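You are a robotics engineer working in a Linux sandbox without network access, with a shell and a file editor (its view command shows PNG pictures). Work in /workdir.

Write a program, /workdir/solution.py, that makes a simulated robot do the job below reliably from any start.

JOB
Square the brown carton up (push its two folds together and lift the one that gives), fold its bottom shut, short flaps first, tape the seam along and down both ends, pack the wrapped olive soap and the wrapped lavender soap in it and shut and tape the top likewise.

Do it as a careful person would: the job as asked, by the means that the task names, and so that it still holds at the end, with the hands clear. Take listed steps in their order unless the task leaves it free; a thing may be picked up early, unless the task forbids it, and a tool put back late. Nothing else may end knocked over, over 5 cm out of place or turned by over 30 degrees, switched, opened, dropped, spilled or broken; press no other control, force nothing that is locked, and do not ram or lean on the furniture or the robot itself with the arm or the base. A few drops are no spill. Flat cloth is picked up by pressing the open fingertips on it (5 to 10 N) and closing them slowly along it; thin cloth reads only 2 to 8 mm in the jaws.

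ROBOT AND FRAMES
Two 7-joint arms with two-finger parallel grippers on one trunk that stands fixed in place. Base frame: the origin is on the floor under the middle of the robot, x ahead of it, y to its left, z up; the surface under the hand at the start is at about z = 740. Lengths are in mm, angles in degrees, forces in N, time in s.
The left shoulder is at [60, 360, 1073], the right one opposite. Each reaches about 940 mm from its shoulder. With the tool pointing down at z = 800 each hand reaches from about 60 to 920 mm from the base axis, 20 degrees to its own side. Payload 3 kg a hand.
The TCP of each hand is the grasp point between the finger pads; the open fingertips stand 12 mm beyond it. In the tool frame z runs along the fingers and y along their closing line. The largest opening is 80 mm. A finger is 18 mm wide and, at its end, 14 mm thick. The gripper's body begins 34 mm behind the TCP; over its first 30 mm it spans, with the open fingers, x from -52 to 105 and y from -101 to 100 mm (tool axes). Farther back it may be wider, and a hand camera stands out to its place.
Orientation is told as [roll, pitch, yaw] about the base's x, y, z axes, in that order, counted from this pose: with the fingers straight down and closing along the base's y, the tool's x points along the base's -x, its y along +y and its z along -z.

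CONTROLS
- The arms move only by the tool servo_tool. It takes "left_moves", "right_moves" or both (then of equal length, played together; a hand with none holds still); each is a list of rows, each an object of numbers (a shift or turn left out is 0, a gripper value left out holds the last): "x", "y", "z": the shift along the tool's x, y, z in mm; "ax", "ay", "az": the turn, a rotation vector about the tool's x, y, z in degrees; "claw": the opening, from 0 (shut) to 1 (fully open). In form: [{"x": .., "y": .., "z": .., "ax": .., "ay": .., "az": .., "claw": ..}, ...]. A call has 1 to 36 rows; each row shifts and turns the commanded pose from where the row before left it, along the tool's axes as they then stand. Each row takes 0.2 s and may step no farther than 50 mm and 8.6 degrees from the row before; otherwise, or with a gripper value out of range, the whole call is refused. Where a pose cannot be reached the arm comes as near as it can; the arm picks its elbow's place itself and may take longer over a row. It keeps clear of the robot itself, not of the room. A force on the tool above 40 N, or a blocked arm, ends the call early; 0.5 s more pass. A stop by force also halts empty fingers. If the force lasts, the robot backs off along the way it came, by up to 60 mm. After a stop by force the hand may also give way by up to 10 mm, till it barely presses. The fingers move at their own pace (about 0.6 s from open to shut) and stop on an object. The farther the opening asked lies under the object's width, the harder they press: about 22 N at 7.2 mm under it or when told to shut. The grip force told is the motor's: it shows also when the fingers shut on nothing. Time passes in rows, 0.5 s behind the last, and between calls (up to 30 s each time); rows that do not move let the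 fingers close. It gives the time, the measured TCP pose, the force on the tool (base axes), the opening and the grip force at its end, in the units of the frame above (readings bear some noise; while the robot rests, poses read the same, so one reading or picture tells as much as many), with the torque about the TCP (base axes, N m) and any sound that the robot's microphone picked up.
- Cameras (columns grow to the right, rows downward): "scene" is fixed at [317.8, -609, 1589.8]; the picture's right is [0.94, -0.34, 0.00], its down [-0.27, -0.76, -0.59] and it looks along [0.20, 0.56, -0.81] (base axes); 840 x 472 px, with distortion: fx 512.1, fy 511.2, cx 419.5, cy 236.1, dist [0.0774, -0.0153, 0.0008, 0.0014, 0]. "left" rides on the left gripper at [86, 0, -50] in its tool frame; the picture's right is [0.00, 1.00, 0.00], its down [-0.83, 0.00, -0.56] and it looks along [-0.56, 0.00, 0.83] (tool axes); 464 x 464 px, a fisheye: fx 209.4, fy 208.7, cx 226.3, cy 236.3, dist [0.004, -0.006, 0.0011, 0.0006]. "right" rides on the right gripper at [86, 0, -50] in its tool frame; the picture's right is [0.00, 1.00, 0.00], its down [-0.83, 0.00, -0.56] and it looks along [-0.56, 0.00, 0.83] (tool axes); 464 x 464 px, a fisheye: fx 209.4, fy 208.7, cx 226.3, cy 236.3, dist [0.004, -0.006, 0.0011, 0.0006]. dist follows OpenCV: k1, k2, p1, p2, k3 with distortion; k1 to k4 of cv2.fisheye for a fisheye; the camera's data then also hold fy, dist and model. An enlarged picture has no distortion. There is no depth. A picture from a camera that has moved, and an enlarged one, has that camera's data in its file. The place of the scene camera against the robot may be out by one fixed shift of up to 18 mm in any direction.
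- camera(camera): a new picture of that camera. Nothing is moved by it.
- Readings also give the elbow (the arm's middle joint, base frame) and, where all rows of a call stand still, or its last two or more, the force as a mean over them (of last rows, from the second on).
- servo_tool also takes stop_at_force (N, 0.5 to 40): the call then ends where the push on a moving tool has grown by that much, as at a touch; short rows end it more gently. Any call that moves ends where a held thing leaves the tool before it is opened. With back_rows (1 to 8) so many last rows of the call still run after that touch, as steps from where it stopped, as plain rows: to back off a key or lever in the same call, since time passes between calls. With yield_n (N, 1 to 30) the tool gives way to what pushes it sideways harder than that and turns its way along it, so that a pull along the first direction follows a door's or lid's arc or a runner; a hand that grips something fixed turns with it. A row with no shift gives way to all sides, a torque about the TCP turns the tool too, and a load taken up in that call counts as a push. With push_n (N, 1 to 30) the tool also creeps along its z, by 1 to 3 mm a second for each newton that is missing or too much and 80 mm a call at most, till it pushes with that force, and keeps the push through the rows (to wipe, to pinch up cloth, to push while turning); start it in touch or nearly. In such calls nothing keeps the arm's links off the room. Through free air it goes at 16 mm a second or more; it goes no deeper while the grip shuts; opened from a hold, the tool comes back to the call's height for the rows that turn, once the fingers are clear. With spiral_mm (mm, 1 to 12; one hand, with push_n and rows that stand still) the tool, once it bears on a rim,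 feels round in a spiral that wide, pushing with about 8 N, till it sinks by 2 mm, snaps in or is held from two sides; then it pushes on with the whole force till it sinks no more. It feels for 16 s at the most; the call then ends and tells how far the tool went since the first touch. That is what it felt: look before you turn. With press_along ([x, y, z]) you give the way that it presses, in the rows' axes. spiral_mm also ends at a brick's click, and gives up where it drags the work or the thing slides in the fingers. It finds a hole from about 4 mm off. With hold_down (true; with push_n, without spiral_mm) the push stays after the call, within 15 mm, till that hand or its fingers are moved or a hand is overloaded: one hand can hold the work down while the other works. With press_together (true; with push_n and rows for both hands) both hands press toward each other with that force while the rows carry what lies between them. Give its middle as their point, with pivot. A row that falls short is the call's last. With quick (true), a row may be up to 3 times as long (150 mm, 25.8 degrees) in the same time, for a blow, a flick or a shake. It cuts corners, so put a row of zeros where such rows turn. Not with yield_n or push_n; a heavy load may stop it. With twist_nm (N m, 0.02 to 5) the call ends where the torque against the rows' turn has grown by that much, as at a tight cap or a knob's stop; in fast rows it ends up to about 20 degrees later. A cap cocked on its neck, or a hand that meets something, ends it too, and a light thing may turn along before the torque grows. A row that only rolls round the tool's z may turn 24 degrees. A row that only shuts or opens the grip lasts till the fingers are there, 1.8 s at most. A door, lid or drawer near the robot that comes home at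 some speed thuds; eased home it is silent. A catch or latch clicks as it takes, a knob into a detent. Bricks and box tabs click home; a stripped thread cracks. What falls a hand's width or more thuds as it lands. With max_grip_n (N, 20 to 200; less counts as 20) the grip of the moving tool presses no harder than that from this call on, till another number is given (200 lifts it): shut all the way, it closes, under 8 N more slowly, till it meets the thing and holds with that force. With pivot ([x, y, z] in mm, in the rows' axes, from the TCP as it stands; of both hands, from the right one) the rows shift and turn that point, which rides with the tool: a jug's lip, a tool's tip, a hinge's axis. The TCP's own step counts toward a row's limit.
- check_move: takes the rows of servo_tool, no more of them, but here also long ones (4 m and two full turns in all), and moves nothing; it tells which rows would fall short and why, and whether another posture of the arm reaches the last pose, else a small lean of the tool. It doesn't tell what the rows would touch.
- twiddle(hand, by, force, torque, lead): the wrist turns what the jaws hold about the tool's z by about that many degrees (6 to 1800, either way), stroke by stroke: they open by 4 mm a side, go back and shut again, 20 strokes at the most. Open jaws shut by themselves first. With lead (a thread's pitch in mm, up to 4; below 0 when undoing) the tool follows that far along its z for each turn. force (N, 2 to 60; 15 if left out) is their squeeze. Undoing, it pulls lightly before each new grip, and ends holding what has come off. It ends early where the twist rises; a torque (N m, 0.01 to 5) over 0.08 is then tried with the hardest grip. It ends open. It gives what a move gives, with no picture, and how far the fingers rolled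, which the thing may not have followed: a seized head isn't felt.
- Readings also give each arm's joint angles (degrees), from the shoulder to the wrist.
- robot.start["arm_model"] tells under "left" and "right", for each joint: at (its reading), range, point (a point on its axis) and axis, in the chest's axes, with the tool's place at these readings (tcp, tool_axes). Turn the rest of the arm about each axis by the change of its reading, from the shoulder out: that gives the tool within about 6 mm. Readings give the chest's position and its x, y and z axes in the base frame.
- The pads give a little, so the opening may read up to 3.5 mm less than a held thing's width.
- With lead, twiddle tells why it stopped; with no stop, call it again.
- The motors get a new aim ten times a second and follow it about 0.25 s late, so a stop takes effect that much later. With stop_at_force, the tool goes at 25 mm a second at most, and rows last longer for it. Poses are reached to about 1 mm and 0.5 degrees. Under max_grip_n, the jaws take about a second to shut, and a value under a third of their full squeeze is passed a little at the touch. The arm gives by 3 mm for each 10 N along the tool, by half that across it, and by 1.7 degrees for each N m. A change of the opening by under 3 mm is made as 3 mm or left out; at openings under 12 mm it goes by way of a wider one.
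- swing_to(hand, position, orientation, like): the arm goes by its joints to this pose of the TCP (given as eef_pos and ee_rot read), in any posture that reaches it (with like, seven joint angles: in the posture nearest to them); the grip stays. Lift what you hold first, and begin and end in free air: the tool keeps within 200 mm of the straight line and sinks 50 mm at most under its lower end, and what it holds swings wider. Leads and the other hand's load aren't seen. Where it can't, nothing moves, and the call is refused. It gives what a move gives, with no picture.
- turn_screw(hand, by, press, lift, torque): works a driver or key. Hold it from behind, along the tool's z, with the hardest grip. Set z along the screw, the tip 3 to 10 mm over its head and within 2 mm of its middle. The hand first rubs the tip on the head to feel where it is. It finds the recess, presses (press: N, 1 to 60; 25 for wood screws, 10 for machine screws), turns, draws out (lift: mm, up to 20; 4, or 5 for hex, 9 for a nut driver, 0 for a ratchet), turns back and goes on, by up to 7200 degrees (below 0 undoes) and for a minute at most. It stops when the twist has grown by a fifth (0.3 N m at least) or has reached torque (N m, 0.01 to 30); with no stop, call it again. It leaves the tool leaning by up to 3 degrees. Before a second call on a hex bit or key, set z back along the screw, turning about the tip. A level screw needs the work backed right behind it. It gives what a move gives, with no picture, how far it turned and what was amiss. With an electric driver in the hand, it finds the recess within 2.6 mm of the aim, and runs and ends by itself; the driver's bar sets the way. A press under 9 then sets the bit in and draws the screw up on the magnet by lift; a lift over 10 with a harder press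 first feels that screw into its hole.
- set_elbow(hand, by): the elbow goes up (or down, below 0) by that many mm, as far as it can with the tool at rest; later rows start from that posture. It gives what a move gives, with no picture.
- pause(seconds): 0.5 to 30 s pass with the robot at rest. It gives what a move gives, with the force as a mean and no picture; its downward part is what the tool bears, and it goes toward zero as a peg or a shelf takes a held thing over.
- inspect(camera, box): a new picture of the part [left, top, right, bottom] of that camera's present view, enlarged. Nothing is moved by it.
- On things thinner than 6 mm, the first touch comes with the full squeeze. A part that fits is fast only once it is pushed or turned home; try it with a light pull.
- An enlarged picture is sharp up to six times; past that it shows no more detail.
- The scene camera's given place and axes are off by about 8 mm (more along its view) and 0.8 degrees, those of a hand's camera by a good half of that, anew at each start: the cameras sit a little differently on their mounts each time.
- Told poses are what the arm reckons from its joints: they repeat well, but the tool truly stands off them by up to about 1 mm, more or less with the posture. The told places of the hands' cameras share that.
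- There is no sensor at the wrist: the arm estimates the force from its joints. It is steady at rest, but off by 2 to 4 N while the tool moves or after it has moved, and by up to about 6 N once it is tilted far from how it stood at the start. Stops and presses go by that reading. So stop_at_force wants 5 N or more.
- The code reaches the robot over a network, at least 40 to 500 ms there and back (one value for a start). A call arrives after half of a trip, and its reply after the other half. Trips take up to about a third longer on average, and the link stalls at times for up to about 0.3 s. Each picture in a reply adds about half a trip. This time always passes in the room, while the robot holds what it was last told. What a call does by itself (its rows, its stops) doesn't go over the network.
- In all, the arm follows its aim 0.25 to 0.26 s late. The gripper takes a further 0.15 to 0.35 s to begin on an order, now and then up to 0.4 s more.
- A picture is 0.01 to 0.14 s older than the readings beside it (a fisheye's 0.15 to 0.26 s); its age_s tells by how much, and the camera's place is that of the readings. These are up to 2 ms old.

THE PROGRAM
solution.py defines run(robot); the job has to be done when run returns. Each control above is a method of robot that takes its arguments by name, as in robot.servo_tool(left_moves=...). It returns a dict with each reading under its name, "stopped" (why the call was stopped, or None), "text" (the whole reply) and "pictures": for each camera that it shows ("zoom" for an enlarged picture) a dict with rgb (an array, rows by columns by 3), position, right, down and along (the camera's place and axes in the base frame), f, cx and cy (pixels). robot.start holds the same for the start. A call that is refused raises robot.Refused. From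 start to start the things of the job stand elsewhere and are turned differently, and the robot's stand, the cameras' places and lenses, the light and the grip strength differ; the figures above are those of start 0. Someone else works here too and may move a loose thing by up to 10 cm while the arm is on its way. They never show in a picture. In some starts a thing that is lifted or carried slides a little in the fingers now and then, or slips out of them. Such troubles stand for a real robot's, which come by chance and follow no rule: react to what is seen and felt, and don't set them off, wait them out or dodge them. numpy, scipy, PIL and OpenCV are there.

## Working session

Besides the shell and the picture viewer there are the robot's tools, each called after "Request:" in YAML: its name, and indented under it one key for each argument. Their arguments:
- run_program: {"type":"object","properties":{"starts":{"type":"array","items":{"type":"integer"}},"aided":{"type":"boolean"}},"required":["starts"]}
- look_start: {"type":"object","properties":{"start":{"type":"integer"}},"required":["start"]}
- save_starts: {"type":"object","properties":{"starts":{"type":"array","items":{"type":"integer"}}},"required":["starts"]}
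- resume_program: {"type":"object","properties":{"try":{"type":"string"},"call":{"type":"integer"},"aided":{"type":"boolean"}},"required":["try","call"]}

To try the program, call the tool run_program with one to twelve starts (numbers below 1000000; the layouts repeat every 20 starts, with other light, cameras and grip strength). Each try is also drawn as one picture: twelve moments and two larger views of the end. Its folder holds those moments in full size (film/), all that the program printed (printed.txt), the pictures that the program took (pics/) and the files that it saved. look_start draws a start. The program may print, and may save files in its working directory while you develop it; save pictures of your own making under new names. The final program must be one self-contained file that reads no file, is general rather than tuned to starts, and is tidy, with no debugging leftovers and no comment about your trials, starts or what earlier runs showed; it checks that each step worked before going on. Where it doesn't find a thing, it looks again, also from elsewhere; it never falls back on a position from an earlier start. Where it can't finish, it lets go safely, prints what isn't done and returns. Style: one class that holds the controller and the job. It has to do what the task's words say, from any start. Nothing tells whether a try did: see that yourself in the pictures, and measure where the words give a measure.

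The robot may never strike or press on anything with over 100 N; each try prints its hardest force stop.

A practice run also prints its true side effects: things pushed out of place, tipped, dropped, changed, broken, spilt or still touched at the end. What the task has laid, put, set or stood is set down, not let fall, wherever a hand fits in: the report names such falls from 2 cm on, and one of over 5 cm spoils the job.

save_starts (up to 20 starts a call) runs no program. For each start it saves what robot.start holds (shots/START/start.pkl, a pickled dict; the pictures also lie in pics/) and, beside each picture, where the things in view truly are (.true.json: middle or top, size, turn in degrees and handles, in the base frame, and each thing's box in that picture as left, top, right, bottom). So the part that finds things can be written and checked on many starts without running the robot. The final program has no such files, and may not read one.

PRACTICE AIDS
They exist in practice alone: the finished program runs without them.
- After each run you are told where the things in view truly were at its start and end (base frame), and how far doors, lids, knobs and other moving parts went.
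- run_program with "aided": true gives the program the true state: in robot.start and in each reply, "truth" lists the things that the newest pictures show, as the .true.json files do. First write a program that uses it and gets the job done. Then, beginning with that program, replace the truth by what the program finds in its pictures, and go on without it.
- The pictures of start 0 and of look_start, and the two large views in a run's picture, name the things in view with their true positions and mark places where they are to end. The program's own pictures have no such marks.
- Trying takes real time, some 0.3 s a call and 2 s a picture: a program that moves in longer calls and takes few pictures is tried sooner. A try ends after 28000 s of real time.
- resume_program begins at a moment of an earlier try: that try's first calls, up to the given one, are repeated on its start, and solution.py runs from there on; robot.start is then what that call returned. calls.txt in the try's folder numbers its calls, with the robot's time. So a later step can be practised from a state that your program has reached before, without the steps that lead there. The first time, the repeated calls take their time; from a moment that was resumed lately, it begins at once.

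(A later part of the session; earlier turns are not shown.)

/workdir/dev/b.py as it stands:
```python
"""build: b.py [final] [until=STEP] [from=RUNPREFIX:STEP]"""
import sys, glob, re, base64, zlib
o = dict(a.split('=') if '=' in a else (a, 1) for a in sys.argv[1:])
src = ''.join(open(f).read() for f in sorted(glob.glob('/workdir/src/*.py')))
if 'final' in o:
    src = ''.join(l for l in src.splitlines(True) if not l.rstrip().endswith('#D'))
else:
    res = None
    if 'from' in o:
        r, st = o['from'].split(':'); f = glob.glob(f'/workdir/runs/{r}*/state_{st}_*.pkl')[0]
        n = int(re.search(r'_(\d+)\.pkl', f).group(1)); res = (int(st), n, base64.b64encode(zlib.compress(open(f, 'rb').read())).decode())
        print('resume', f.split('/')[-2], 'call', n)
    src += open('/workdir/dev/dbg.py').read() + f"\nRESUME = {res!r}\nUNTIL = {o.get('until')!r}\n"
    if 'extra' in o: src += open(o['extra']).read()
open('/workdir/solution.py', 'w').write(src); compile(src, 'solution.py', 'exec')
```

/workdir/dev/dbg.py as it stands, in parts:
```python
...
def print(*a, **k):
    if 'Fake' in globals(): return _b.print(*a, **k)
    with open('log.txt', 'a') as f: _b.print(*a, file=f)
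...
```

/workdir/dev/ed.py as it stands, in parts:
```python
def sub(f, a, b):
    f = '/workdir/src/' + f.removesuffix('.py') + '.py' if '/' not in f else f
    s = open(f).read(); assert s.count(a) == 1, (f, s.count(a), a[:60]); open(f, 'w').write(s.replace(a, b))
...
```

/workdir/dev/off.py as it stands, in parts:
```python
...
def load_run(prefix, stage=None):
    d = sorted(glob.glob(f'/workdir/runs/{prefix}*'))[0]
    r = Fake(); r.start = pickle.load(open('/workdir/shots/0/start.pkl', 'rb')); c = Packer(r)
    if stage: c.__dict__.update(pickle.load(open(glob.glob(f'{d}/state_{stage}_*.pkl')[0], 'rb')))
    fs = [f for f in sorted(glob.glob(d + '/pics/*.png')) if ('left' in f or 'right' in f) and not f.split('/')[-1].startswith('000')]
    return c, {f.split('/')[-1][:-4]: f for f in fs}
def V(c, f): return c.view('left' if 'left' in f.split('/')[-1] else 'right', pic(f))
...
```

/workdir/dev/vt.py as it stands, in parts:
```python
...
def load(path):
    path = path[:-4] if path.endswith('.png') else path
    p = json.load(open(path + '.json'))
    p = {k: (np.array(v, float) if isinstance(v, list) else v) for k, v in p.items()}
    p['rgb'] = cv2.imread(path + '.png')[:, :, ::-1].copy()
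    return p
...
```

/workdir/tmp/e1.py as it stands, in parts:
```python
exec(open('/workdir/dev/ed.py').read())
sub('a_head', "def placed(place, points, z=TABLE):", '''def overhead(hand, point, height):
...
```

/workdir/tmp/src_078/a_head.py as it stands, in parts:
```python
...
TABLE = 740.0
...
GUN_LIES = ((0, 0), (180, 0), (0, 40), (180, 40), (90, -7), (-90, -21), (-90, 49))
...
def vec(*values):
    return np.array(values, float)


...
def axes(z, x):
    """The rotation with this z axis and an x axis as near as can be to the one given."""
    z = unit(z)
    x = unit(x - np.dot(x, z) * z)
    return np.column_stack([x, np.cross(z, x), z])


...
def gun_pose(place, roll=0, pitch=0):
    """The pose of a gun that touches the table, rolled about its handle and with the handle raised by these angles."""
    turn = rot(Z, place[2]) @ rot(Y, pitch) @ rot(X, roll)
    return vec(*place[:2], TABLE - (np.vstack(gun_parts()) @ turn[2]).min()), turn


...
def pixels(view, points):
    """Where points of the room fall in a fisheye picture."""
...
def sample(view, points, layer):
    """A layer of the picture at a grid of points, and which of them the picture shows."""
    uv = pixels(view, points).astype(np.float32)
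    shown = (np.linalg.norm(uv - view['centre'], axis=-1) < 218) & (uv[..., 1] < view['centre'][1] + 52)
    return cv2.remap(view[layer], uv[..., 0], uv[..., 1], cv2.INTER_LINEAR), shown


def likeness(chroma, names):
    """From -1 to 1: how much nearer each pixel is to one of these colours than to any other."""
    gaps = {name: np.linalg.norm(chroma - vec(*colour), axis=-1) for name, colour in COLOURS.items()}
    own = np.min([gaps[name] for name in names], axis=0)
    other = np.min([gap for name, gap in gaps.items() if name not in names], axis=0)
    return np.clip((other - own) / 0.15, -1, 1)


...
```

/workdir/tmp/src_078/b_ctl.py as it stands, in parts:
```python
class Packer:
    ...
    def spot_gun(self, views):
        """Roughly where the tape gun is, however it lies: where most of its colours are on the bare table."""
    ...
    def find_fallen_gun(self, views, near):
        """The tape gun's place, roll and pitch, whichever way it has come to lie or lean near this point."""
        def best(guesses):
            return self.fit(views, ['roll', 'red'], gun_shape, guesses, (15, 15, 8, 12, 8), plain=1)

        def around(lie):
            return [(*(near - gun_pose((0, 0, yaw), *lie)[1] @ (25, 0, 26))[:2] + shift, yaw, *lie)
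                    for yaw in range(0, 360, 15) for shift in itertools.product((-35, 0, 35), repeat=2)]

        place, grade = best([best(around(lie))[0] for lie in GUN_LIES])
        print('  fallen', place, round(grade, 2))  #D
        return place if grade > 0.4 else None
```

```bash
cd /workdir; cat > tmp/cases.py <<'E'
exec(open('dev/off.py').read())
cases=[]
runs=[d.split('/')[-2] for d in sorted(glob.glob('runs/0[67]*/log.txt')) if '  fallen' in open(d).read() and d>='runs/063']+['079_start122']
for run in runs:
    F=sorted((f for f in glob.glob(f'runs/{run}/pics/*.png') if 'scene' not in f),key=lambda f:int(f.split('/')[-1].split('_')[0]))
    J=[json.load(open(f[:-4]+'.json'))['position'] for f in F]
    if run.startswith('079'): st=pickle.load(open('tmp/c122.pkl','rb'))
    else:
        fs=glob.glob(f'runs/{run}/state_4_*') or sorted(glob.glob(f'runs/*_{run[4:]}/state_4_*'))[-1:]
        if not fs: print('nostate',run); continue
        st=pickle.load(open(fs[0],'rb'))
    last=None;n=0
    for i in range(len(F)-8):
        if all(abs(J[i+k][2]-z)<6 for k,z in enumerate((1211,1209,1158,1156,1124,1123,1119,1119,1119))):
            key=np.array(J[i+7][:2]); n+=1
            if last is not None and np.linalg.norm(key-last)<15 and not (run.startswith('079') and n%5==0): continue
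            last=key
            cases.append((run,F[i:i+9],st,F[i-3:i]))
print(len(cases),[c[0][:3]+c[0][9:] for c in cases]); pickle.dump(cases,open('tmp/cases.pkl','wb'))
E
python3 tmp/cases.py
cat > tmp/gt.py <<'E'
exec(open('dev/off.py').read())
import builtins
cases=pickle.load(open('tmp/cases.pkl','rb')); par=int(sys.argv[1]); tag=sys.argv[2]; out={}
for i,(run,F,st,prev) in enumerate(cases):
    if i%2!=par: continue
    c,_=load_run(run); c.__dict__.update(st)
    vs=[V(c,f) for f in F]; hand=vs[-1]['hand']
    p=json.load(open(F[7][:-4]+'.json'))
    import io,contextlib
    s=io.StringIO(); t=time.time()
    with contextlib.redirect_stdout(s):
        near=c.spot_gun(vs[:6])
        place=None if near is None else c.find_fallen_gun([v for v in vs if v['hand']==hand],near)
    out[i]=place
    print(i,run,hand[0],None if near is None else near[:2],s.getvalue().strip().split('\n')[-1],round(time.time()-t),flush=True)
pickle.dump(out,open(f'tmp/gt_{tag}_{par}.pkl','wb'))
E
(python3 tmp/gt.py 0 old > tmp/r1.txt & python3 tmp/gt.py 1 old > tmp/r2.txt; wait); cat tmp/r1.txt tmp/r2.txt | sort -n | sed -E 's/ +/ /g; s/_start/_/; s/fallen//' > tmp/old.txt; cat tmp/old.txt
```

```text
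50 ['06313', '06313', '06314', '06335', '06335', '0636', '0636', '0639', '06413', '06413', '06413', '06414', '06421', '06421', '06421', '06421', '06435', '06435', '0646', '0649', '0649', '0649', '0649', '0649', '0649', '06540', '06540', '06653', '06653', '06671', '06671', '07186', '07187', '07187', '07199', '07199', '076103', '076112', '076112', '076112', '07699', '079122', '079122', '079122', '079122', '079122', '079122', '079122', '079122', '079122']
0 063_13 r [ 564. -126.]  [ 533.6 -109.2 335.2 14.9 -2.2] 0.84 9
1 063_13 r [740. 246.]  [744.5 280.7 261.6 -0.9 -5.1] 0.53 9
2 063_14 r [440. 438.]  [447.3 935.4 180.1 62.7 64.8] 0.0 8
3 063_35 r [ 516. -126.]  [ 492. -103.1 317.5 15. -2.1] 0.78 9
4 063_35 r [780. 170.]  [764. 236.3 242.3 -95.7 2.2] 0.62 9
5 063_6 r [ 528. -166.]  [ 497.5 -151.8 335.1 14.3 -2.2] 0.81 9
6 063_6 r [756. 150.]  [749.7 209.3 266.1 -7.6 -3. ] 0.51 8
7 063_9 r [856. 146.]  [ 912.9 178.3 258.7 -176.2 -4.1] 0.68 9
8 064_13 r [520. -34.]  [569.5 -28.5 242.9 183.5 -0.3] 0.67 9
9 064_13 r [784. -54.]  [824.2 27. 261.3 182.4 -0.2] 0.75 9
10 064_13 r [ 528. -270.]  [ 556.9 -239.1 278.5 191.5 -5.9] 0.76 9
11 064_14 r [468. 54.]  [504.7 104.8 261.4 185.1 0.7] 0.61 9
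12 064_21 l [780. 86.]  [747.4 128.8 257. -91.1 -20.5] 0.73 9
13 064_21 r [ 576. -266.]  [ 540.6 -250.1 286. -88.8 -20.5] 0.77 9
14 064_21 r [ 524. -302.]  [ 525.4 -283.6 266.5 8.3 -1.2] 0.76 8
15 064_21 l [808. 66.]  [ 866.7 126.9 237.5 -170.5 -5.8] 0.72 9
16 064_35 r [516. -38.]  [563.7 3.8 254.8 183.4 1.2] 0.69 9
17 064_35 r [620. -46.]  [644.5 27.2 275.9 188.6 -1. ] 0.61 9
18 064_6 r [524. -42.]  [578.4 -27. 240. 186.8 0.2] 0.74 8
19 064_9 r [368. 46.]  [365.1 78.7 256.9 -0.1 0.2] 0.68 9
20 064_9 r [360. 22.]  [352.6 55.6 261.8 0. -0. ] 0.69 9
21 064_9 r [744. 30.]  [712.4 78.4 265.2 -89.9 -21. ] 0.54 8
22 064_9 r [ 584. -262.]  [ 548.3 -241.6 277.9 -90. -20.7] 0.78 9
23 064_9 r [ 504. -302.]  [ 503.9 -282.8 265.7 3.7 -0.5] 0.78 8
24 064_9 r [500. -78.]  [524.3 -31.9 288.6 184. -0.4] 0.69 9
25 065_40 r [ 580. -190.]  [ 566.1 -164.7 299. 9.6 -1.5] 0.8 8
26 065_40 r [ 560. -334.]  [ 540.8 -309.3 298.1 7.8 -1.9] 0.83 9
27 066_53 r [ 584. -202.]  [ 588. -175.8 270.5 7.8 -1.2] 0.8 8
28 066_53 r [ 560. -350.]  [ 562.9 -323.4 269.5 11.2 -1.6] 0.84 9
29 066_71 r [ 576. -230.]  [ 581.4 -201.1 266.7 10.9 -1.5] 0.77 8
30 066_71 r [ 548. -378.]  [ 554.6 -347.1 266.2 9.9 -1.8] 0.82 8
31 071_86 r [ 580. -250.]  [ 581.1 -222.4 280.3 9.6 -1.5] 0.82 8
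32 071_87 r [ 588. -254.]  [ 567.5 -224.5 286.9 -20.7 21.2] 0.84 9
33 071_87 r [ 624. -342.]  [ 634.7 -316.3 266.5 7.2 -1.2] 0.85 8
34 071_99 r [ 432. -110.]  [409. -90.3 300.6 5.8 -1.1] 0.73 8
35 071_99 r [ 404. -258.]  [ 381.5 -236.6 300. 0.5 -0.1] 0.75 9
36 076_103 r [ 568. -242.]  [ 566. -212.2 278.8 10. -1.6] 0.82 6
37 076_112 r [728. 30.]  [697. 68.3 254.3 -93.2 -13.5] 0.68 7
38 076_112 r [708. -38.]  [677.8 -9.7 255. -90. 46.5] 0.83 7
39 076_112 r [ 496. -310.]  [ 497. -290.7 272. 6.9 -1.3] 0.76 7
40 076_99 r [ 448. -102.]  [422.6 -91.9 322.8 11.3 -1.6] 0.74 8
41 079_122 r [644. -74.]  [693.6 -61.6 245.8 195.9 -7.2] 0.46 8
42 079_122 r [ 704. -114.]  [ 671.3 -138. 71.6 180.5 -0.5] 0.45 8
43 079_122 r [ 704. -110.]  [1381.9 -19.5 -241.8 -251.9 37.2] 0.0 8
44 079_122 r [ 704. -106.]  [1338.6 108.1 -147.2 -85.7 160.7] 0.0 8
45 079_122 r [ 704. -106.]  [1531.6 -146.7 -20.9 -45.2 135.6] 0.0 8
46 079_122 r [ 704. -102.]  [1417.3 180.2 -500.7 -497.7 168. ] 0.0 8
47 079_122 r [ 636. -202.]  [ 672.9 -191.6 253.3 192.1 0.2] 0.58 8
48 079_122 r [ 572. -150.]  [ 559.6 -132.6 296.9 9.9 -1.5] 0.71 8
49 079_122 r [ 548. -302.]  [ 535.3 -278.6 295.8 8.4 -1.3] 0.77 9
```

```bash
cd /workdir; python3 - <<'E'
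exec(open('dev/off.py').read())
cases=pickle.load(open('tmp/cases.pkl','rb'))
rows=[]
for i in (42,17):
    run,F,st,_=cases[i]; c,_=load_run(run); c.__dict__.update(st)
    a=[];b=[]
    for f in F[5:9]:
        v=V(c,f); m=vec(700,-170,770) if i==42 else vec(640,0,770)
        R=axes(m-v['position'],v['axes'][:,0]); fo=200*np.linalg.norm(m-v['position'])/200
        g=(np.arange(400)-200)/fo; rays=np.stack(np.broadcast_arrays(g[None,:],g[:,None],1.0),-1)@R.T
        v['bgr']=cv2.imread(f); im,_=sample(v,v['position']+rays,'bgr'); ch,_=sample(v,v['position']+rays,'chroma')
        l=lambda n:((likeness(ch,n)+1)*127).astype(np.uint8)
        a.append(im); b.append(np.dstack([l(['grey']),l(['card']),l(['roll','red'])]))
    rows+=[np.hstack(a),np.hstack(b)]
cv2.imwrite('tmp/a.jpg',cv2.resize(np.vstack(rows),None,fx=.75,fy=.75))
E
```

```text
(no output)
```

View /workdir/tmp/a.jpg

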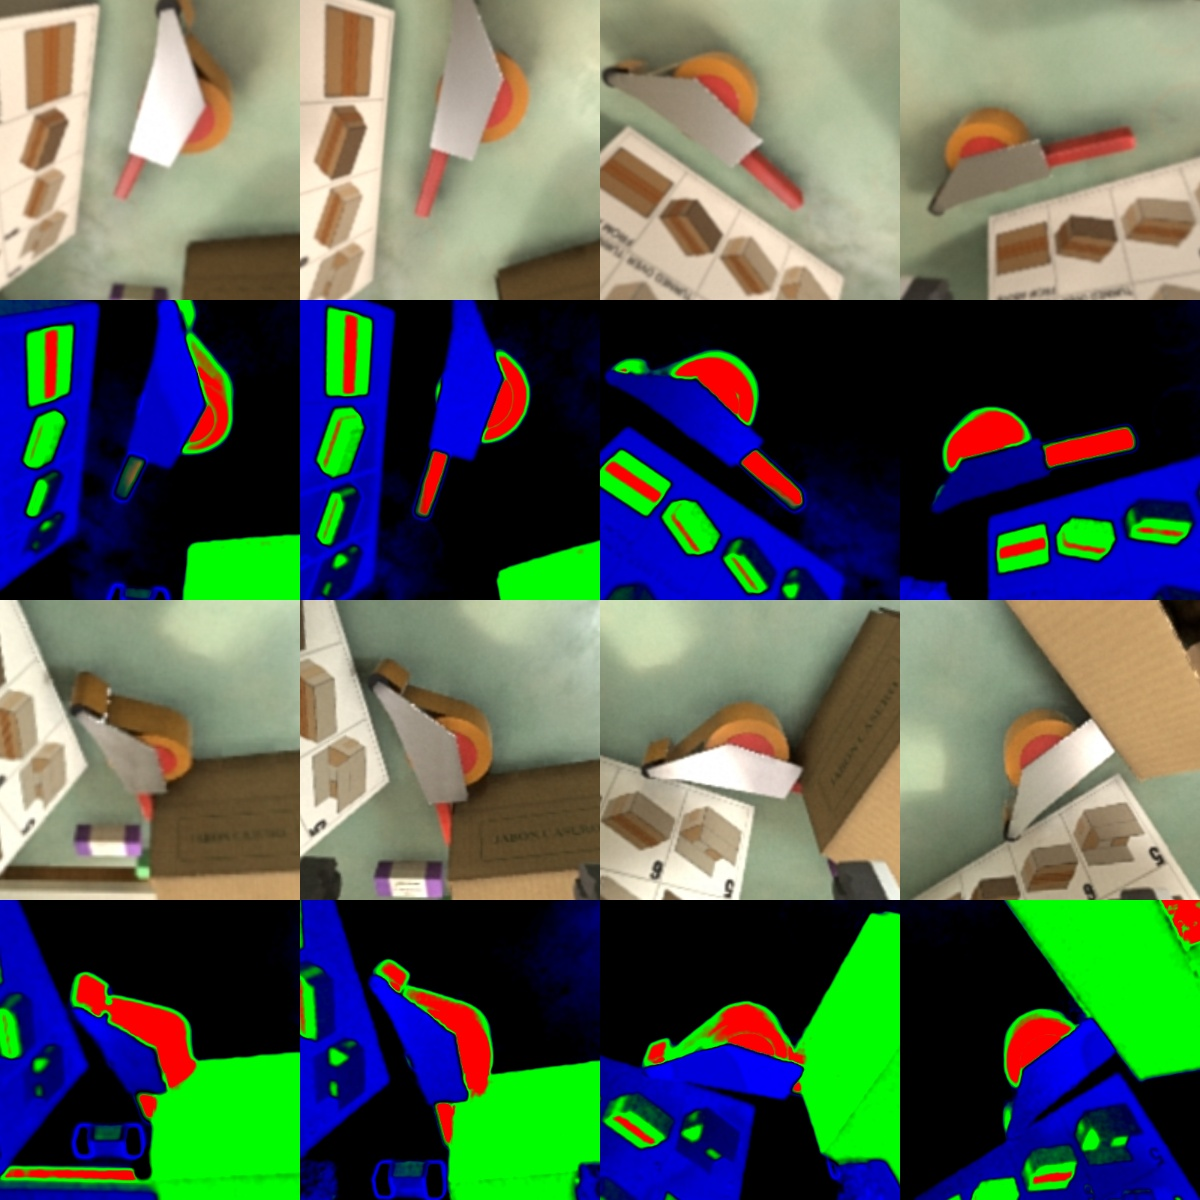

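```bash
cd /workdir; python3 - <<'E'
exec(open('/workdir/dev/ed.py').read())
f='src/b_ctl.py'
sub(f,'''        """The tape gun's place, roll and pitch, whichever way it has come to lie or lean near this point."""''',
'''        """The tape gun's place, roll and pitch, whichever way it lies with its roll or its handle near this point."""''')
sub(f,'''        def around(lie):
            return [(*(near - gun_pose((0, 0, yaw), *lie)[1] @ (25, 0, 26))[:2] + shift, yaw, *lie)
''','''        def around(lie, part):
            return [(*(near - gun_pose((0, 0, yaw), *lie)[1] @ part)[:2] + shift, yaw, *lie)
''')
sub(f,'''        place, grade = best([best(around(lie))[0] for lie in GUN_LIES])
''','''        fits = [best(around(lie, part)) for lie in GUN_LIES for part in ((25, 0, 26), (-90, -17, 29))]
        place, grade = best([place for place, grade in fits if grade > 0] or [fits[0][0]])
''')
E
(python3 tmp/gt.py 0 new > tmp/r1.txt & python3 tmp/gt.py 1 new > tmp/r2.txt; wait); cat tmp/r1.txt tmp/r2.txt | sort -n | sed -E 's/ +/ /g; s/_start/_/; s/fallen//' > tmp/new.txt; python3 - <<'E'
import pickle,numpy as np
L=lambda t:{**pickle.load(open(f'/workdir/tmp/gt_{t}_0.pkl','rb')),**pickle.load(open(f'/workdir/tmp/gt_{t}_1.pkl','rb'))}
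o,n=L('old'),L('new'); ol=open('/workdir/tmp/old.txt').read().split('\n'); nl=open('/workdir/tmp/new.txt').read().split('\n')
for i in sorted(o):
    if o[i] is None or n[i] is None or np.abs((o[i]-n[i]+180)%360-180).max()>5: print(ol[i],'\n   ->',nl[i])
E
```

```text
2 063_14 r [440. 438.]  [447.3 935.4 180.1 62.7 64.8] 0.0 8 
   -> 2 063_14 r [440. 438.]  [ 503.2 653. -14.1 -107.2 32.5] 0.25 15
42 079_122 r [ 704. -114.]  [ 671.3 -138. 71.6 180.5 -0.5] 0.45 8 
   -> 42 079_122 r [ 704. -114.]  [ 672.1 -206.2 244.3 187.8 -3. ] 0.63 13
43 079_122 r [ 704. -110.]  [1381.9 -19.5 -241.8 -251.9 37.2] 0.0 8 
   -> 43 079_122 r [ 704. -110.]  [ 672. -202. 247.7 189.4 -1.2] 0.6 13
44 079_122 r [ 704. -106.]  [1338.6 108.1 -147.2 -85.7 160.7] 0.0 8 
   -> 44 079_122 r [ 704. -106.]  [ 674.3 -198.4 248. 188.4 -1.7] 0.6 12
45 079_122 r [ 704. -106.]  [1531.6 -146.7 -20.9 -45.2 135.6] 0.0 8 
   -> 45 079_122 r [ 704. -106.]  [ 673.9 -197.1 249. 189. -1.1] 0.59 12
46 079_122 r [ 704. -102.]  [1417.3 180.2 -500.7 -497.7 168. ] 0.0 8 
   -> 46 079_122 r [ 704. -102.]  [ 675.3 -192.2 251. 188.9 -0.5] 0.59 12
```

```bash
cd /workdir; python3 - <<'E'
exec(open('dev/off.py').read())
cases=pickle.load(open('tmp/cases.pkl','rb'))
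run,F,st,prev=cases[2]; c,_=load_run(run); c.__dict__.update(st); print(c.carton,c.rim,c.soaps)
ims=[]
for f in F[:6]:
    v=V(c,f); im=cv2.imread(f)
    for z in (20,70,120): cv2.circle(im,tuple(int(x) for x in pixels(v,vec(440,438,TABLE+z))),3,(0,255,255),1)
    cv2.circle(im,tuple(int(x) for x in pixels(v,vec(499,115,TABLE+30))),4,(255,0,255),1)
    ims.append(im[:330])
cv2.imwrite('tmp/a.jpg',np.vstack([np.hstack(ims[:3]),np.hstack(ims[3:])]))
E
grep -E 'spot gun|standing' runs/063_start14/log.txt | head -5
```

```text
[442.5 203.4  16.8] 917.0 {'olive': array([543.8, 449.1,   0.3,  40. ]), 'lavender': array([679.6, 448.6,  -0.2,  40. ])}
[97] standing [449.4 175.8 -91.7   0.3   0.4] 0.95 err [ 0.4  0.8 -0.7] W89 b:0,0,0,0 t:0,0,0,0
[109] standing [442.6 198.5  12.3   3.2  16.1] 0.94 err [0.1 0.5 0.3] W74 b:0,0,0,-0 t:0,0,0,-0
[118] standing [443.4 199.7  14.8 -40.    1.6] 0.9 err [ 0.4  0.7 -0.2] W89 b:0,0,-39,-40 t:0,0,0,-0
[127] standing [443.9 200.3  16.1 -40.    2.2] 0.91 err [ 1.4 -0.2  1.1] W89 b:87,85,-39,-39 t:0,0,0,0
[135] standing [442.5 203.4  16.8  44.7   2.6] 0.9 err [-0.   0.9  0.8] W88 b:88,88,45,45 t:0,0,0,1
```

View /workdir/tmp/a.jpg

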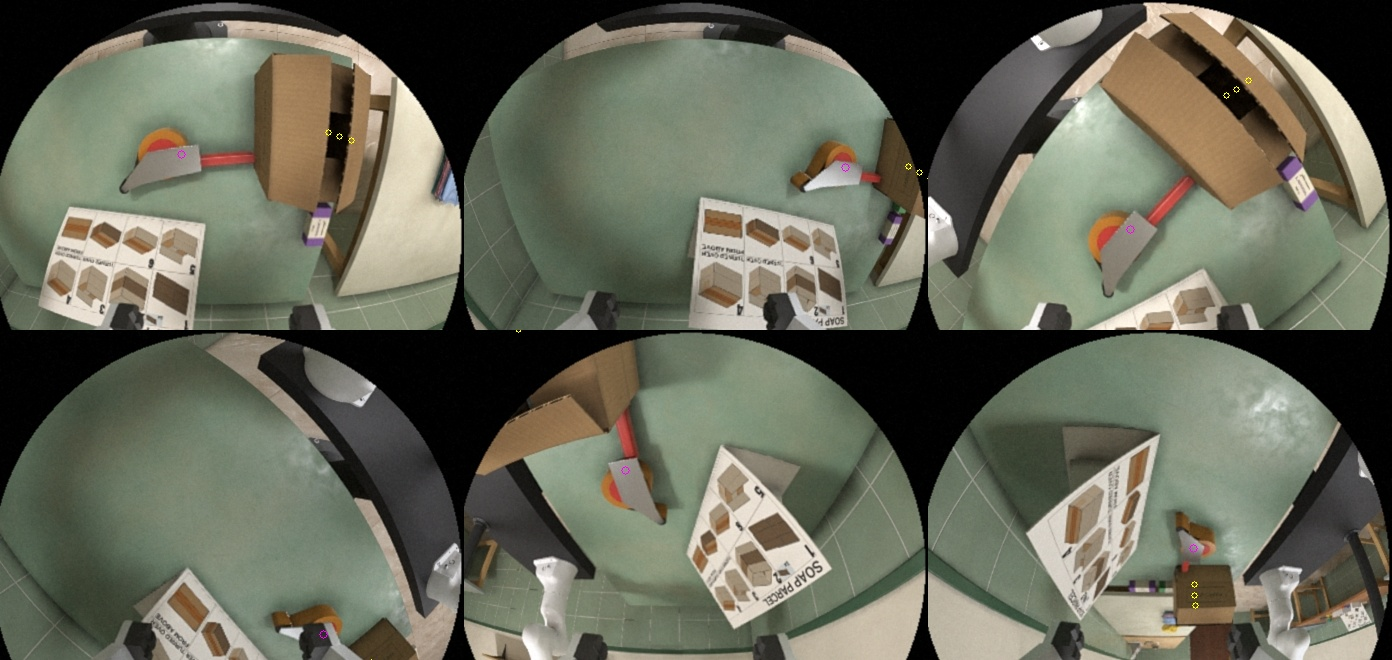

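```bash
cd /workdir && cp solution.py tmp/sol_before.py && cmp solution.py tmp/final_079.py && python3 dev/b.py final && diff tmp/final_079.py solution.py; grep -n -E 'dbg|TRUTH|#D' solution.py; awk 'length>120' solution.py; wc -l solution.py; python3 -m py_compile solution.py && echo ok
```

```text
586c586
<         """The tape gun's place, roll and pitch, whichever way it has come to lie or lean near this point."""
---
>         """The tape gun's place, roll and pitch, whichever way it lies with its roll or its handle near this point."""
590,591c590,591
<         def around(lie):
<             return [(*(near - gun_pose((0, 0, yaw), *lie)[1] @ (25, 0, 26))[:2] + shift, yaw, *lie)
---
>         def around(lie, part):
>             return [(*(near - gun_pose((0, 0, yaw), *lie)[1] @ part)[:2] + shift, yaw, *lie)
594c594,595
<         place, grade = best([best(around(lie))[0] for lie in GUN_LIES])
---
>         fits = [best(around(lie, part)) for lie in GUN_LIES for part in ((25, 0, 26), (-90, -17, 29))]
>         place, grade = best([place for place, grade in fits if grade > 0] or [fits[0][0]])
1523 solution.py
ok
```

Request:
run_program:
  starts: [132,133,134,135,136,137,138,139,140,141,142,143]

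```text
start 132: the program ran to its end; ended at 843 s after 402 calls; force stops 0; side effects: none; picture: runs/080_start132/film.png
truly, at the start (base frame, mm): brown carton middle [481.0, -221.0, 742.0], turned -87.0 degrees; wrapped olive soap middle [437.0, -49.0, 760.0], turned -1.0 degrees; brown carton inside top [437.0, -223.0, 818.0], turned -87.0 degrees; wrapped lavender soap middle [634.0, 20.0, 760.0], turned 136.0 degrees; brown carton back wall middle [490.0, -370.0, 751.0], turned to 178.0 degrees (shut 90.0, open 0.0); brown carton back top flap middle [579.0, -365.0, 751.0], turned to 0.0 degrees (shut 90.0, open 0.0); brown carton back bottom flap middle [402.0, -376.0, 751.0], turned to 0.0 degrees (shut 90.0, open 0.0); red tape gun middle [589.0, -586.0, 769.0], turned 10.0 degrees; brown carton front top flap middle [570.0, -215.0, 742.0], turned to 0.0 degrees (shut 90.0, open 0.0); brown carton front bottom flap middle [393.0, -226.0, 742.0], turned to 0.0 degrees (shut 90.0, open 0.0); brown carton left wall middle [479.0, -186.0, 748.0], turned to 2.0 degrees (shut 90.0, open 0.0); brown carton left top flap middle [564.0, -180.0, 748.0], turned to 0.0 degrees (shut 90.0, open 0.0); brown carton left bottom flap middle [395.0, -191.0, 748.0], turned to 0.0 degrees (shut 90.0, open 0.0)
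truly, at the end (base frame, mm): brown carton middle [572.0, 31.0, 792.0], turned -175.0 degrees; brown carton right top flap middle [489.0, 101.0, 839.0], turned to 90.0 degrees (shut 90.0, open 0.0); brown carton left top flap middle [636.0, 113.0, 839.0], turned to 90.0 degrees (shut 90.0, open 0.0); brown carton front top flap middle [568.0, 69.0, 843.0], turned to 90.3 degrees (shut 90.0, open 0.0); brown carton back top flap middle [556.0, 146.0, 843.0], turned to 90.3 degrees (shut 90.0, open 0.0); brown carton right wall middle [451.0, 97.0, 792.0], turned to 88.1 degrees (shut 90.0, open 0.0); brown carton left wall middle [674.0, 118.0, 792.0], turned to 88.1 degrees (shut 90.0, open 0.0); brown carton back wall middle [553.0, 184.0, 792.0], turned to 91.9 degrees (shut 90.0, open 0.0)
truly, parts that move: brown carton back wall turns from 90 (shut) to 0 (open) degrees: 178 at the start, 45 to 178 on the way, 91.9 at the end; brown carton back top flap turns from 90 (shut) to 0 (open) degrees: 0 at the start, -83.6 to 90.3 on the way, 90.3 at the end; brown carton back bottom flap turns from 90 (shut) to 0 (open) degrees: 0 at the start, -81 to 90.3 on the way, 90 at the end; brown carton front top flap turns from 90 (shut) to 0 (open) degrees: 0 at the start, -80.6 to 90.3 on the way, 90.3 at the end; brown carton front bottom flap turns from 90 (shut) to 0 (open) degrees: 0 at the start, -80.4 to 90.3 on the way, 90 at the end; brown carton left wall turns from 90 (shut) to 0 (open) degrees: 2 at the start, 2 to 135 on the way, 88.1 at the end; brown carton left top flap turns from 90 (shut) to 0 (open) degrees: 0 at the start, 0 to 164.9 on the way, 90 at the end; brown carton left bottom flap turns from 90 (shut) to 0 (open) degrees: 0 at the start, 0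 to 164.3 on the way, 89.7 at the end
The carton is packed and taped shut.

start 133: the program ran to its end; ended at 759 s after 379 calls; force stops 0; side effects: none; picture: runs/080_start133/film.png
truly, at the start (base frame, mm): brown carton middle [653.0, -86.0, 742.0], turned -80.0 degrees; wrapped olive soap middle [493.0, 187.0, 760.0], turned -162.0 degrees; brown carton inside top [609.0, -94.0, 818.0], turned -80.0 degrees; wrapped lavender soap middle [734.0, 190.0, 760.0], turned 34.0 degrees; brown carton back bottom flap middle [591.0, -249.0, 751.0], turned to 0.0 degrees (shut 90.0, open 0.0); brown carton right bottom flap middle [601.0, -283.0, 744.0], turned to -0.0 degrees (shut 90.0, open 0.0); brown carton back wall middle [679.0, -233.0, 751.0], turned to 178.0 degrees (shut 90.0, open 0.0); brown carton front bottom flap middle [565.0, -101.0, 742.0], turned to 0.0 degrees (shut 90.0, open 0.0); brown carton right wall middle [685.0, -268.0, 744.0], turned to 2.0 degrees (shut 90.0, open 0.0); brown carton left bottom flap middle [563.0, -66.0, 748.0], turned to 0.0 degrees (shut 90.0, open 0.0); brown carton left wall middle [646.0, -51.0, 748.0], turned to 2.0 degrees (shut 90.0, open 0.0); brown carton back top flap middle [766.0, -218.0, 751.0], turned to 0.0 degrees (shut 90.0, open 0.0); brown carton right top flap middle [768.0, -253.0, 744.0], turned to -0.0 degrees (shut 90.0, open 0.0); red tape gun middle [639.0, -486.0, 769.0], turned 10.0 degrees; brown carton front top flap middle [740.0, -70.0, 742.0], turned to 0.0 degrees (shut 90.0, open 0.0); brown carton left top flap middle [730.0, -37.0, 748.0], turned to 0.0 degrees (shut 90.0, open 0.0)
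truly, at the end (base frame, mm): brown carton middle [569.0, 32.0, 792.0], turned -175.0 degrees; brown carton right top flap middle [486.0, 103.0, 839.0], turned to 90.0 degrees (shut 90.0, open 0.0); brown carton left top flap middle [633.0, 114.0, 839.0], turned to 90.0 degrees (shut 90.0, open 0.0); brown carton front top flap middle [565.0, 70.0, 843.0], turned to 90.3 degrees (shut 90.0, open 0.0); brown carton back top flap middle [553.0, 147.0, 843.0], turned to 90.3 degrees (shut 90.0, open 0.0); brown carton left wall middle [671.0, 119.0, 792.0], turned to 88.0 degrees (shut 90.0, open 0.0); brown carton right wall middle [448.0, 98.0, 792.0], turned to 88.0 degrees (shut 90.0, open 0.0); brown carton back wall middle [550.0, 185.0, 792.0], turned to 92.0 degrees (shut 90.0, open 0.0); brown carton front bottom flap middle [565.0, 70.0, 742.0], turned to 90.0 degrees (shut 90.0, open 0.0)
truly, parts that move: brown carton back bottom flap turns from 90 (shut) to 0 (open) degrees: 0 at the start, -81.4 to 90.3 on the way, 90 at the end; brown carton right bottom flap turns from 90 (shut) to 0 (open) degrees: -0 at the start, -0 to 169.1 on the way, 89.7 at the end; brown carton back wall turns from 90 (shut) to 0 (open) degrees: 178 at the start, 45.2 to 178 on the way, 92 at the end; brown carton front bottom flap turns from 90 (shut) to 0 (open) degrees: 0 at the start, -81.5 to 90.3 on the way, 90 at the end; brown carton right wall turns from 90 (shut) to 0 (open) degrees: 2 at the start, 2 to 134.8 on the way, 88 at the end; brown carton left bottom flap turns from 90 (shut) to 0 (open) degrees: 0 at the start, 0 to 164.6 on the way, 89.7 at the end; brown carton left wall turns from 90 (shut) to 0 (open) degrees: 2 at the start, 2 to 134.8 on the way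, 88 at the end; brown carton back top flap turns from 90 (shut) to 0 (open) degrees: 0 at the start, -82.3 to 90.3 on the way, 90.3 at the end
The carton is packed and taped shut.

start 134: the program ran to its end; ended at 821 s after 383 calls; force stops 1, the hardest at 40 N; side effects: none; picture: runs/080_start134/film.png
truly, at the start (base frame, mm): brown carton middle [490.0, -112.0, 742.0], turned -99.0 degrees; wrapped olive soap middle [356.0, 185.0, 760.0], turned 167.0 degrees; brown carton inside top [446.0, -105.0, 818.0], turned -99.0 degrees; wrapped lavender soap middle [477.0, 143.0, 760.0], turned -80.0 degrees; brown carton back top flap middle [554.0, -274.0, 751.0], turned to 0.0 degrees (shut 90.0, open 0.0); brown carton back wall middle [466.0, -260.0, 751.0], turned to 178.0 degrees (shut 90.0, open 0.0); brown carton front top flap middle [578.0, -126.0, 742.0], turned to 0.0 degrees (shut 90.0, open 0.0); leaflet middle [746.0, -70.0, 873.0], turned -100.0 degrees; brown carton left top flap middle [579.0, -91.0, 748.0], turned to 0.0 degrees (shut 90.0, open 0.0); brown carton left wall middle [495.0, -78.0, 748.0], turned to 2.0 degrees (shut 90.0, open 0.0); brown carton back bottom flap middle [378.0, -246.0, 751.0], turned to 0.0 degrees (shut 90.0, open 0.0); brown carton front bottom flap middle [402.0, -98.0, 742.0], turned to 0.0 degrees (shut 90.0, open 0.0); red tape gun middle [489.0, -536.0, 769.0], turned 10.0 degrees; brown carton left bottom flap middle [412.0, -64.0, 748.0], turned to 0.0 degrees (shut 90.0, open 0.0)
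truly, at the end (base frame, mm): brown carton middle [466.0, 126.0, 792.0], turned -170.0 degrees; brown carton left top flap middle [523.0, 212.0, 839.0], turned to 90.0 degrees (shut 90.0, open 0.0); brown carton right top flap middle [378.0, 190.0, 839.0], turned to 90.0 degrees (shut 90.0, open 0.0); brown carton back top flap middle [442.0, 239.0, 843.0], turned to 90.3 degrees (shut 90.0, open 0.0); brown carton left wall middle [561.0, 220.0, 792.0], turned to 88.1 degrees (shut 90.0, open 0.0); brown carton front top flap middle [459.0, 163.0, 843.0], turned to 90.3 degrees (shut 90.0, open 0.0); brown carton right wall middle [340.0, 182.0, 792.0], turned to 88.1 degrees (shut 90.0, open 0.0); brown carton back wall middle [435.0, 276.0, 792.0], turned to 91.9 degrees (shut 90.0, open 0.0)
truly, parts that move: brown carton back top flap turns from 90 (shut) to 0 (open) degrees: 0 at the start, -83.5 to 90.3 on the way, 90.3 at the end; brown carton back wall turns from 90 (shut) to 0 (open) degrees: 178 at the start, 45 to 178 on the way, 91.9 at the end; brown carton front top flap turns from 90 (shut) to 0 (open) degrees: 0 at the start, -81.3 to 90.3 on the way, 90.3 at the end; brown carton left top flap turns from 90 (shut) to 0 (open) degrees: 0 at the start, 0 to 163.7 on the way, 90 at the end; brown carton left wall turns from 90 (shut) to 0 (open) degrees: 2 at the start, 2 to 135 on the way, 88.1 at the end; brown carton back bottom flap turns from 90 (shut) to 0 (open) degrees: 0 at the start, -83.1 to 90.3 on the way, 90 at the end; brown carton front bottom flap turns from 90 (shut) to 0 (open) degrees: 0 at the start, -82 to 90.3 on the way, 90 at the end; brown carton left bottom flap turns from 90 (shut) to 0 (open) degrees: 0 at the start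, 0 to 161.3 on the way, 89.7 at the end
The carton is packed and taped shut.

start 135: the program ran to its end; ended at 1158 s after 528 calls; force stops 1, the hardest at 40 N; side effects: none; picture: runs/080_start135/film.png
truly, at the start (base frame, mm): brown carton middle [484.0, -238.0, 742.0], turned -100.0 degrees; wrapped olive soap middle [453.0, 1.0, 760.0], turned 64.0 degrees; brown carton inside top [440.0, -230.0, 818.0], turned -100.0 degrees; wrapped lavender soap middle [626.0, 79.0, 760.0], turned 110.0 degrees; brown carton back wall middle [457.0, -386.0, 751.0], turned to 178.0 degrees (shut 90.0, open 0.0); brown carton back bottom flap middle [370.0, -370.0, 751.0], turned to 0.0 degrees (shut 90.0, open 0.0); brown carton back top flap middle [544.0, -402.0, 751.0], turned to 0.0 degrees (shut 90.0, open 0.0); brown carton front bottom flap middle [397.0, -222.0, 742.0], turned to 0.0 degrees (shut 90.0, open 0.0); brown carton left wall middle [491.0, -204.0, 748.0], turned to 2.0 degrees (shut 90.0, open 0.0); brown carton left bottom flap middle [407.0, -188.0, 748.0], turned to 0.0 degrees (shut 90.0, open 0.0); brown carton front top flap middle [572.0, -255.0, 742.0], turned to 0.0 degrees (shut 90.0, open 0.0); brown carton left top flap middle [574.0, -219.0, 748.0], turned to 0.0 degrees (shut 90.0, open 0.0); red tape gun middle [589.0, -586.0, 769.0], turned 10.0 degrees
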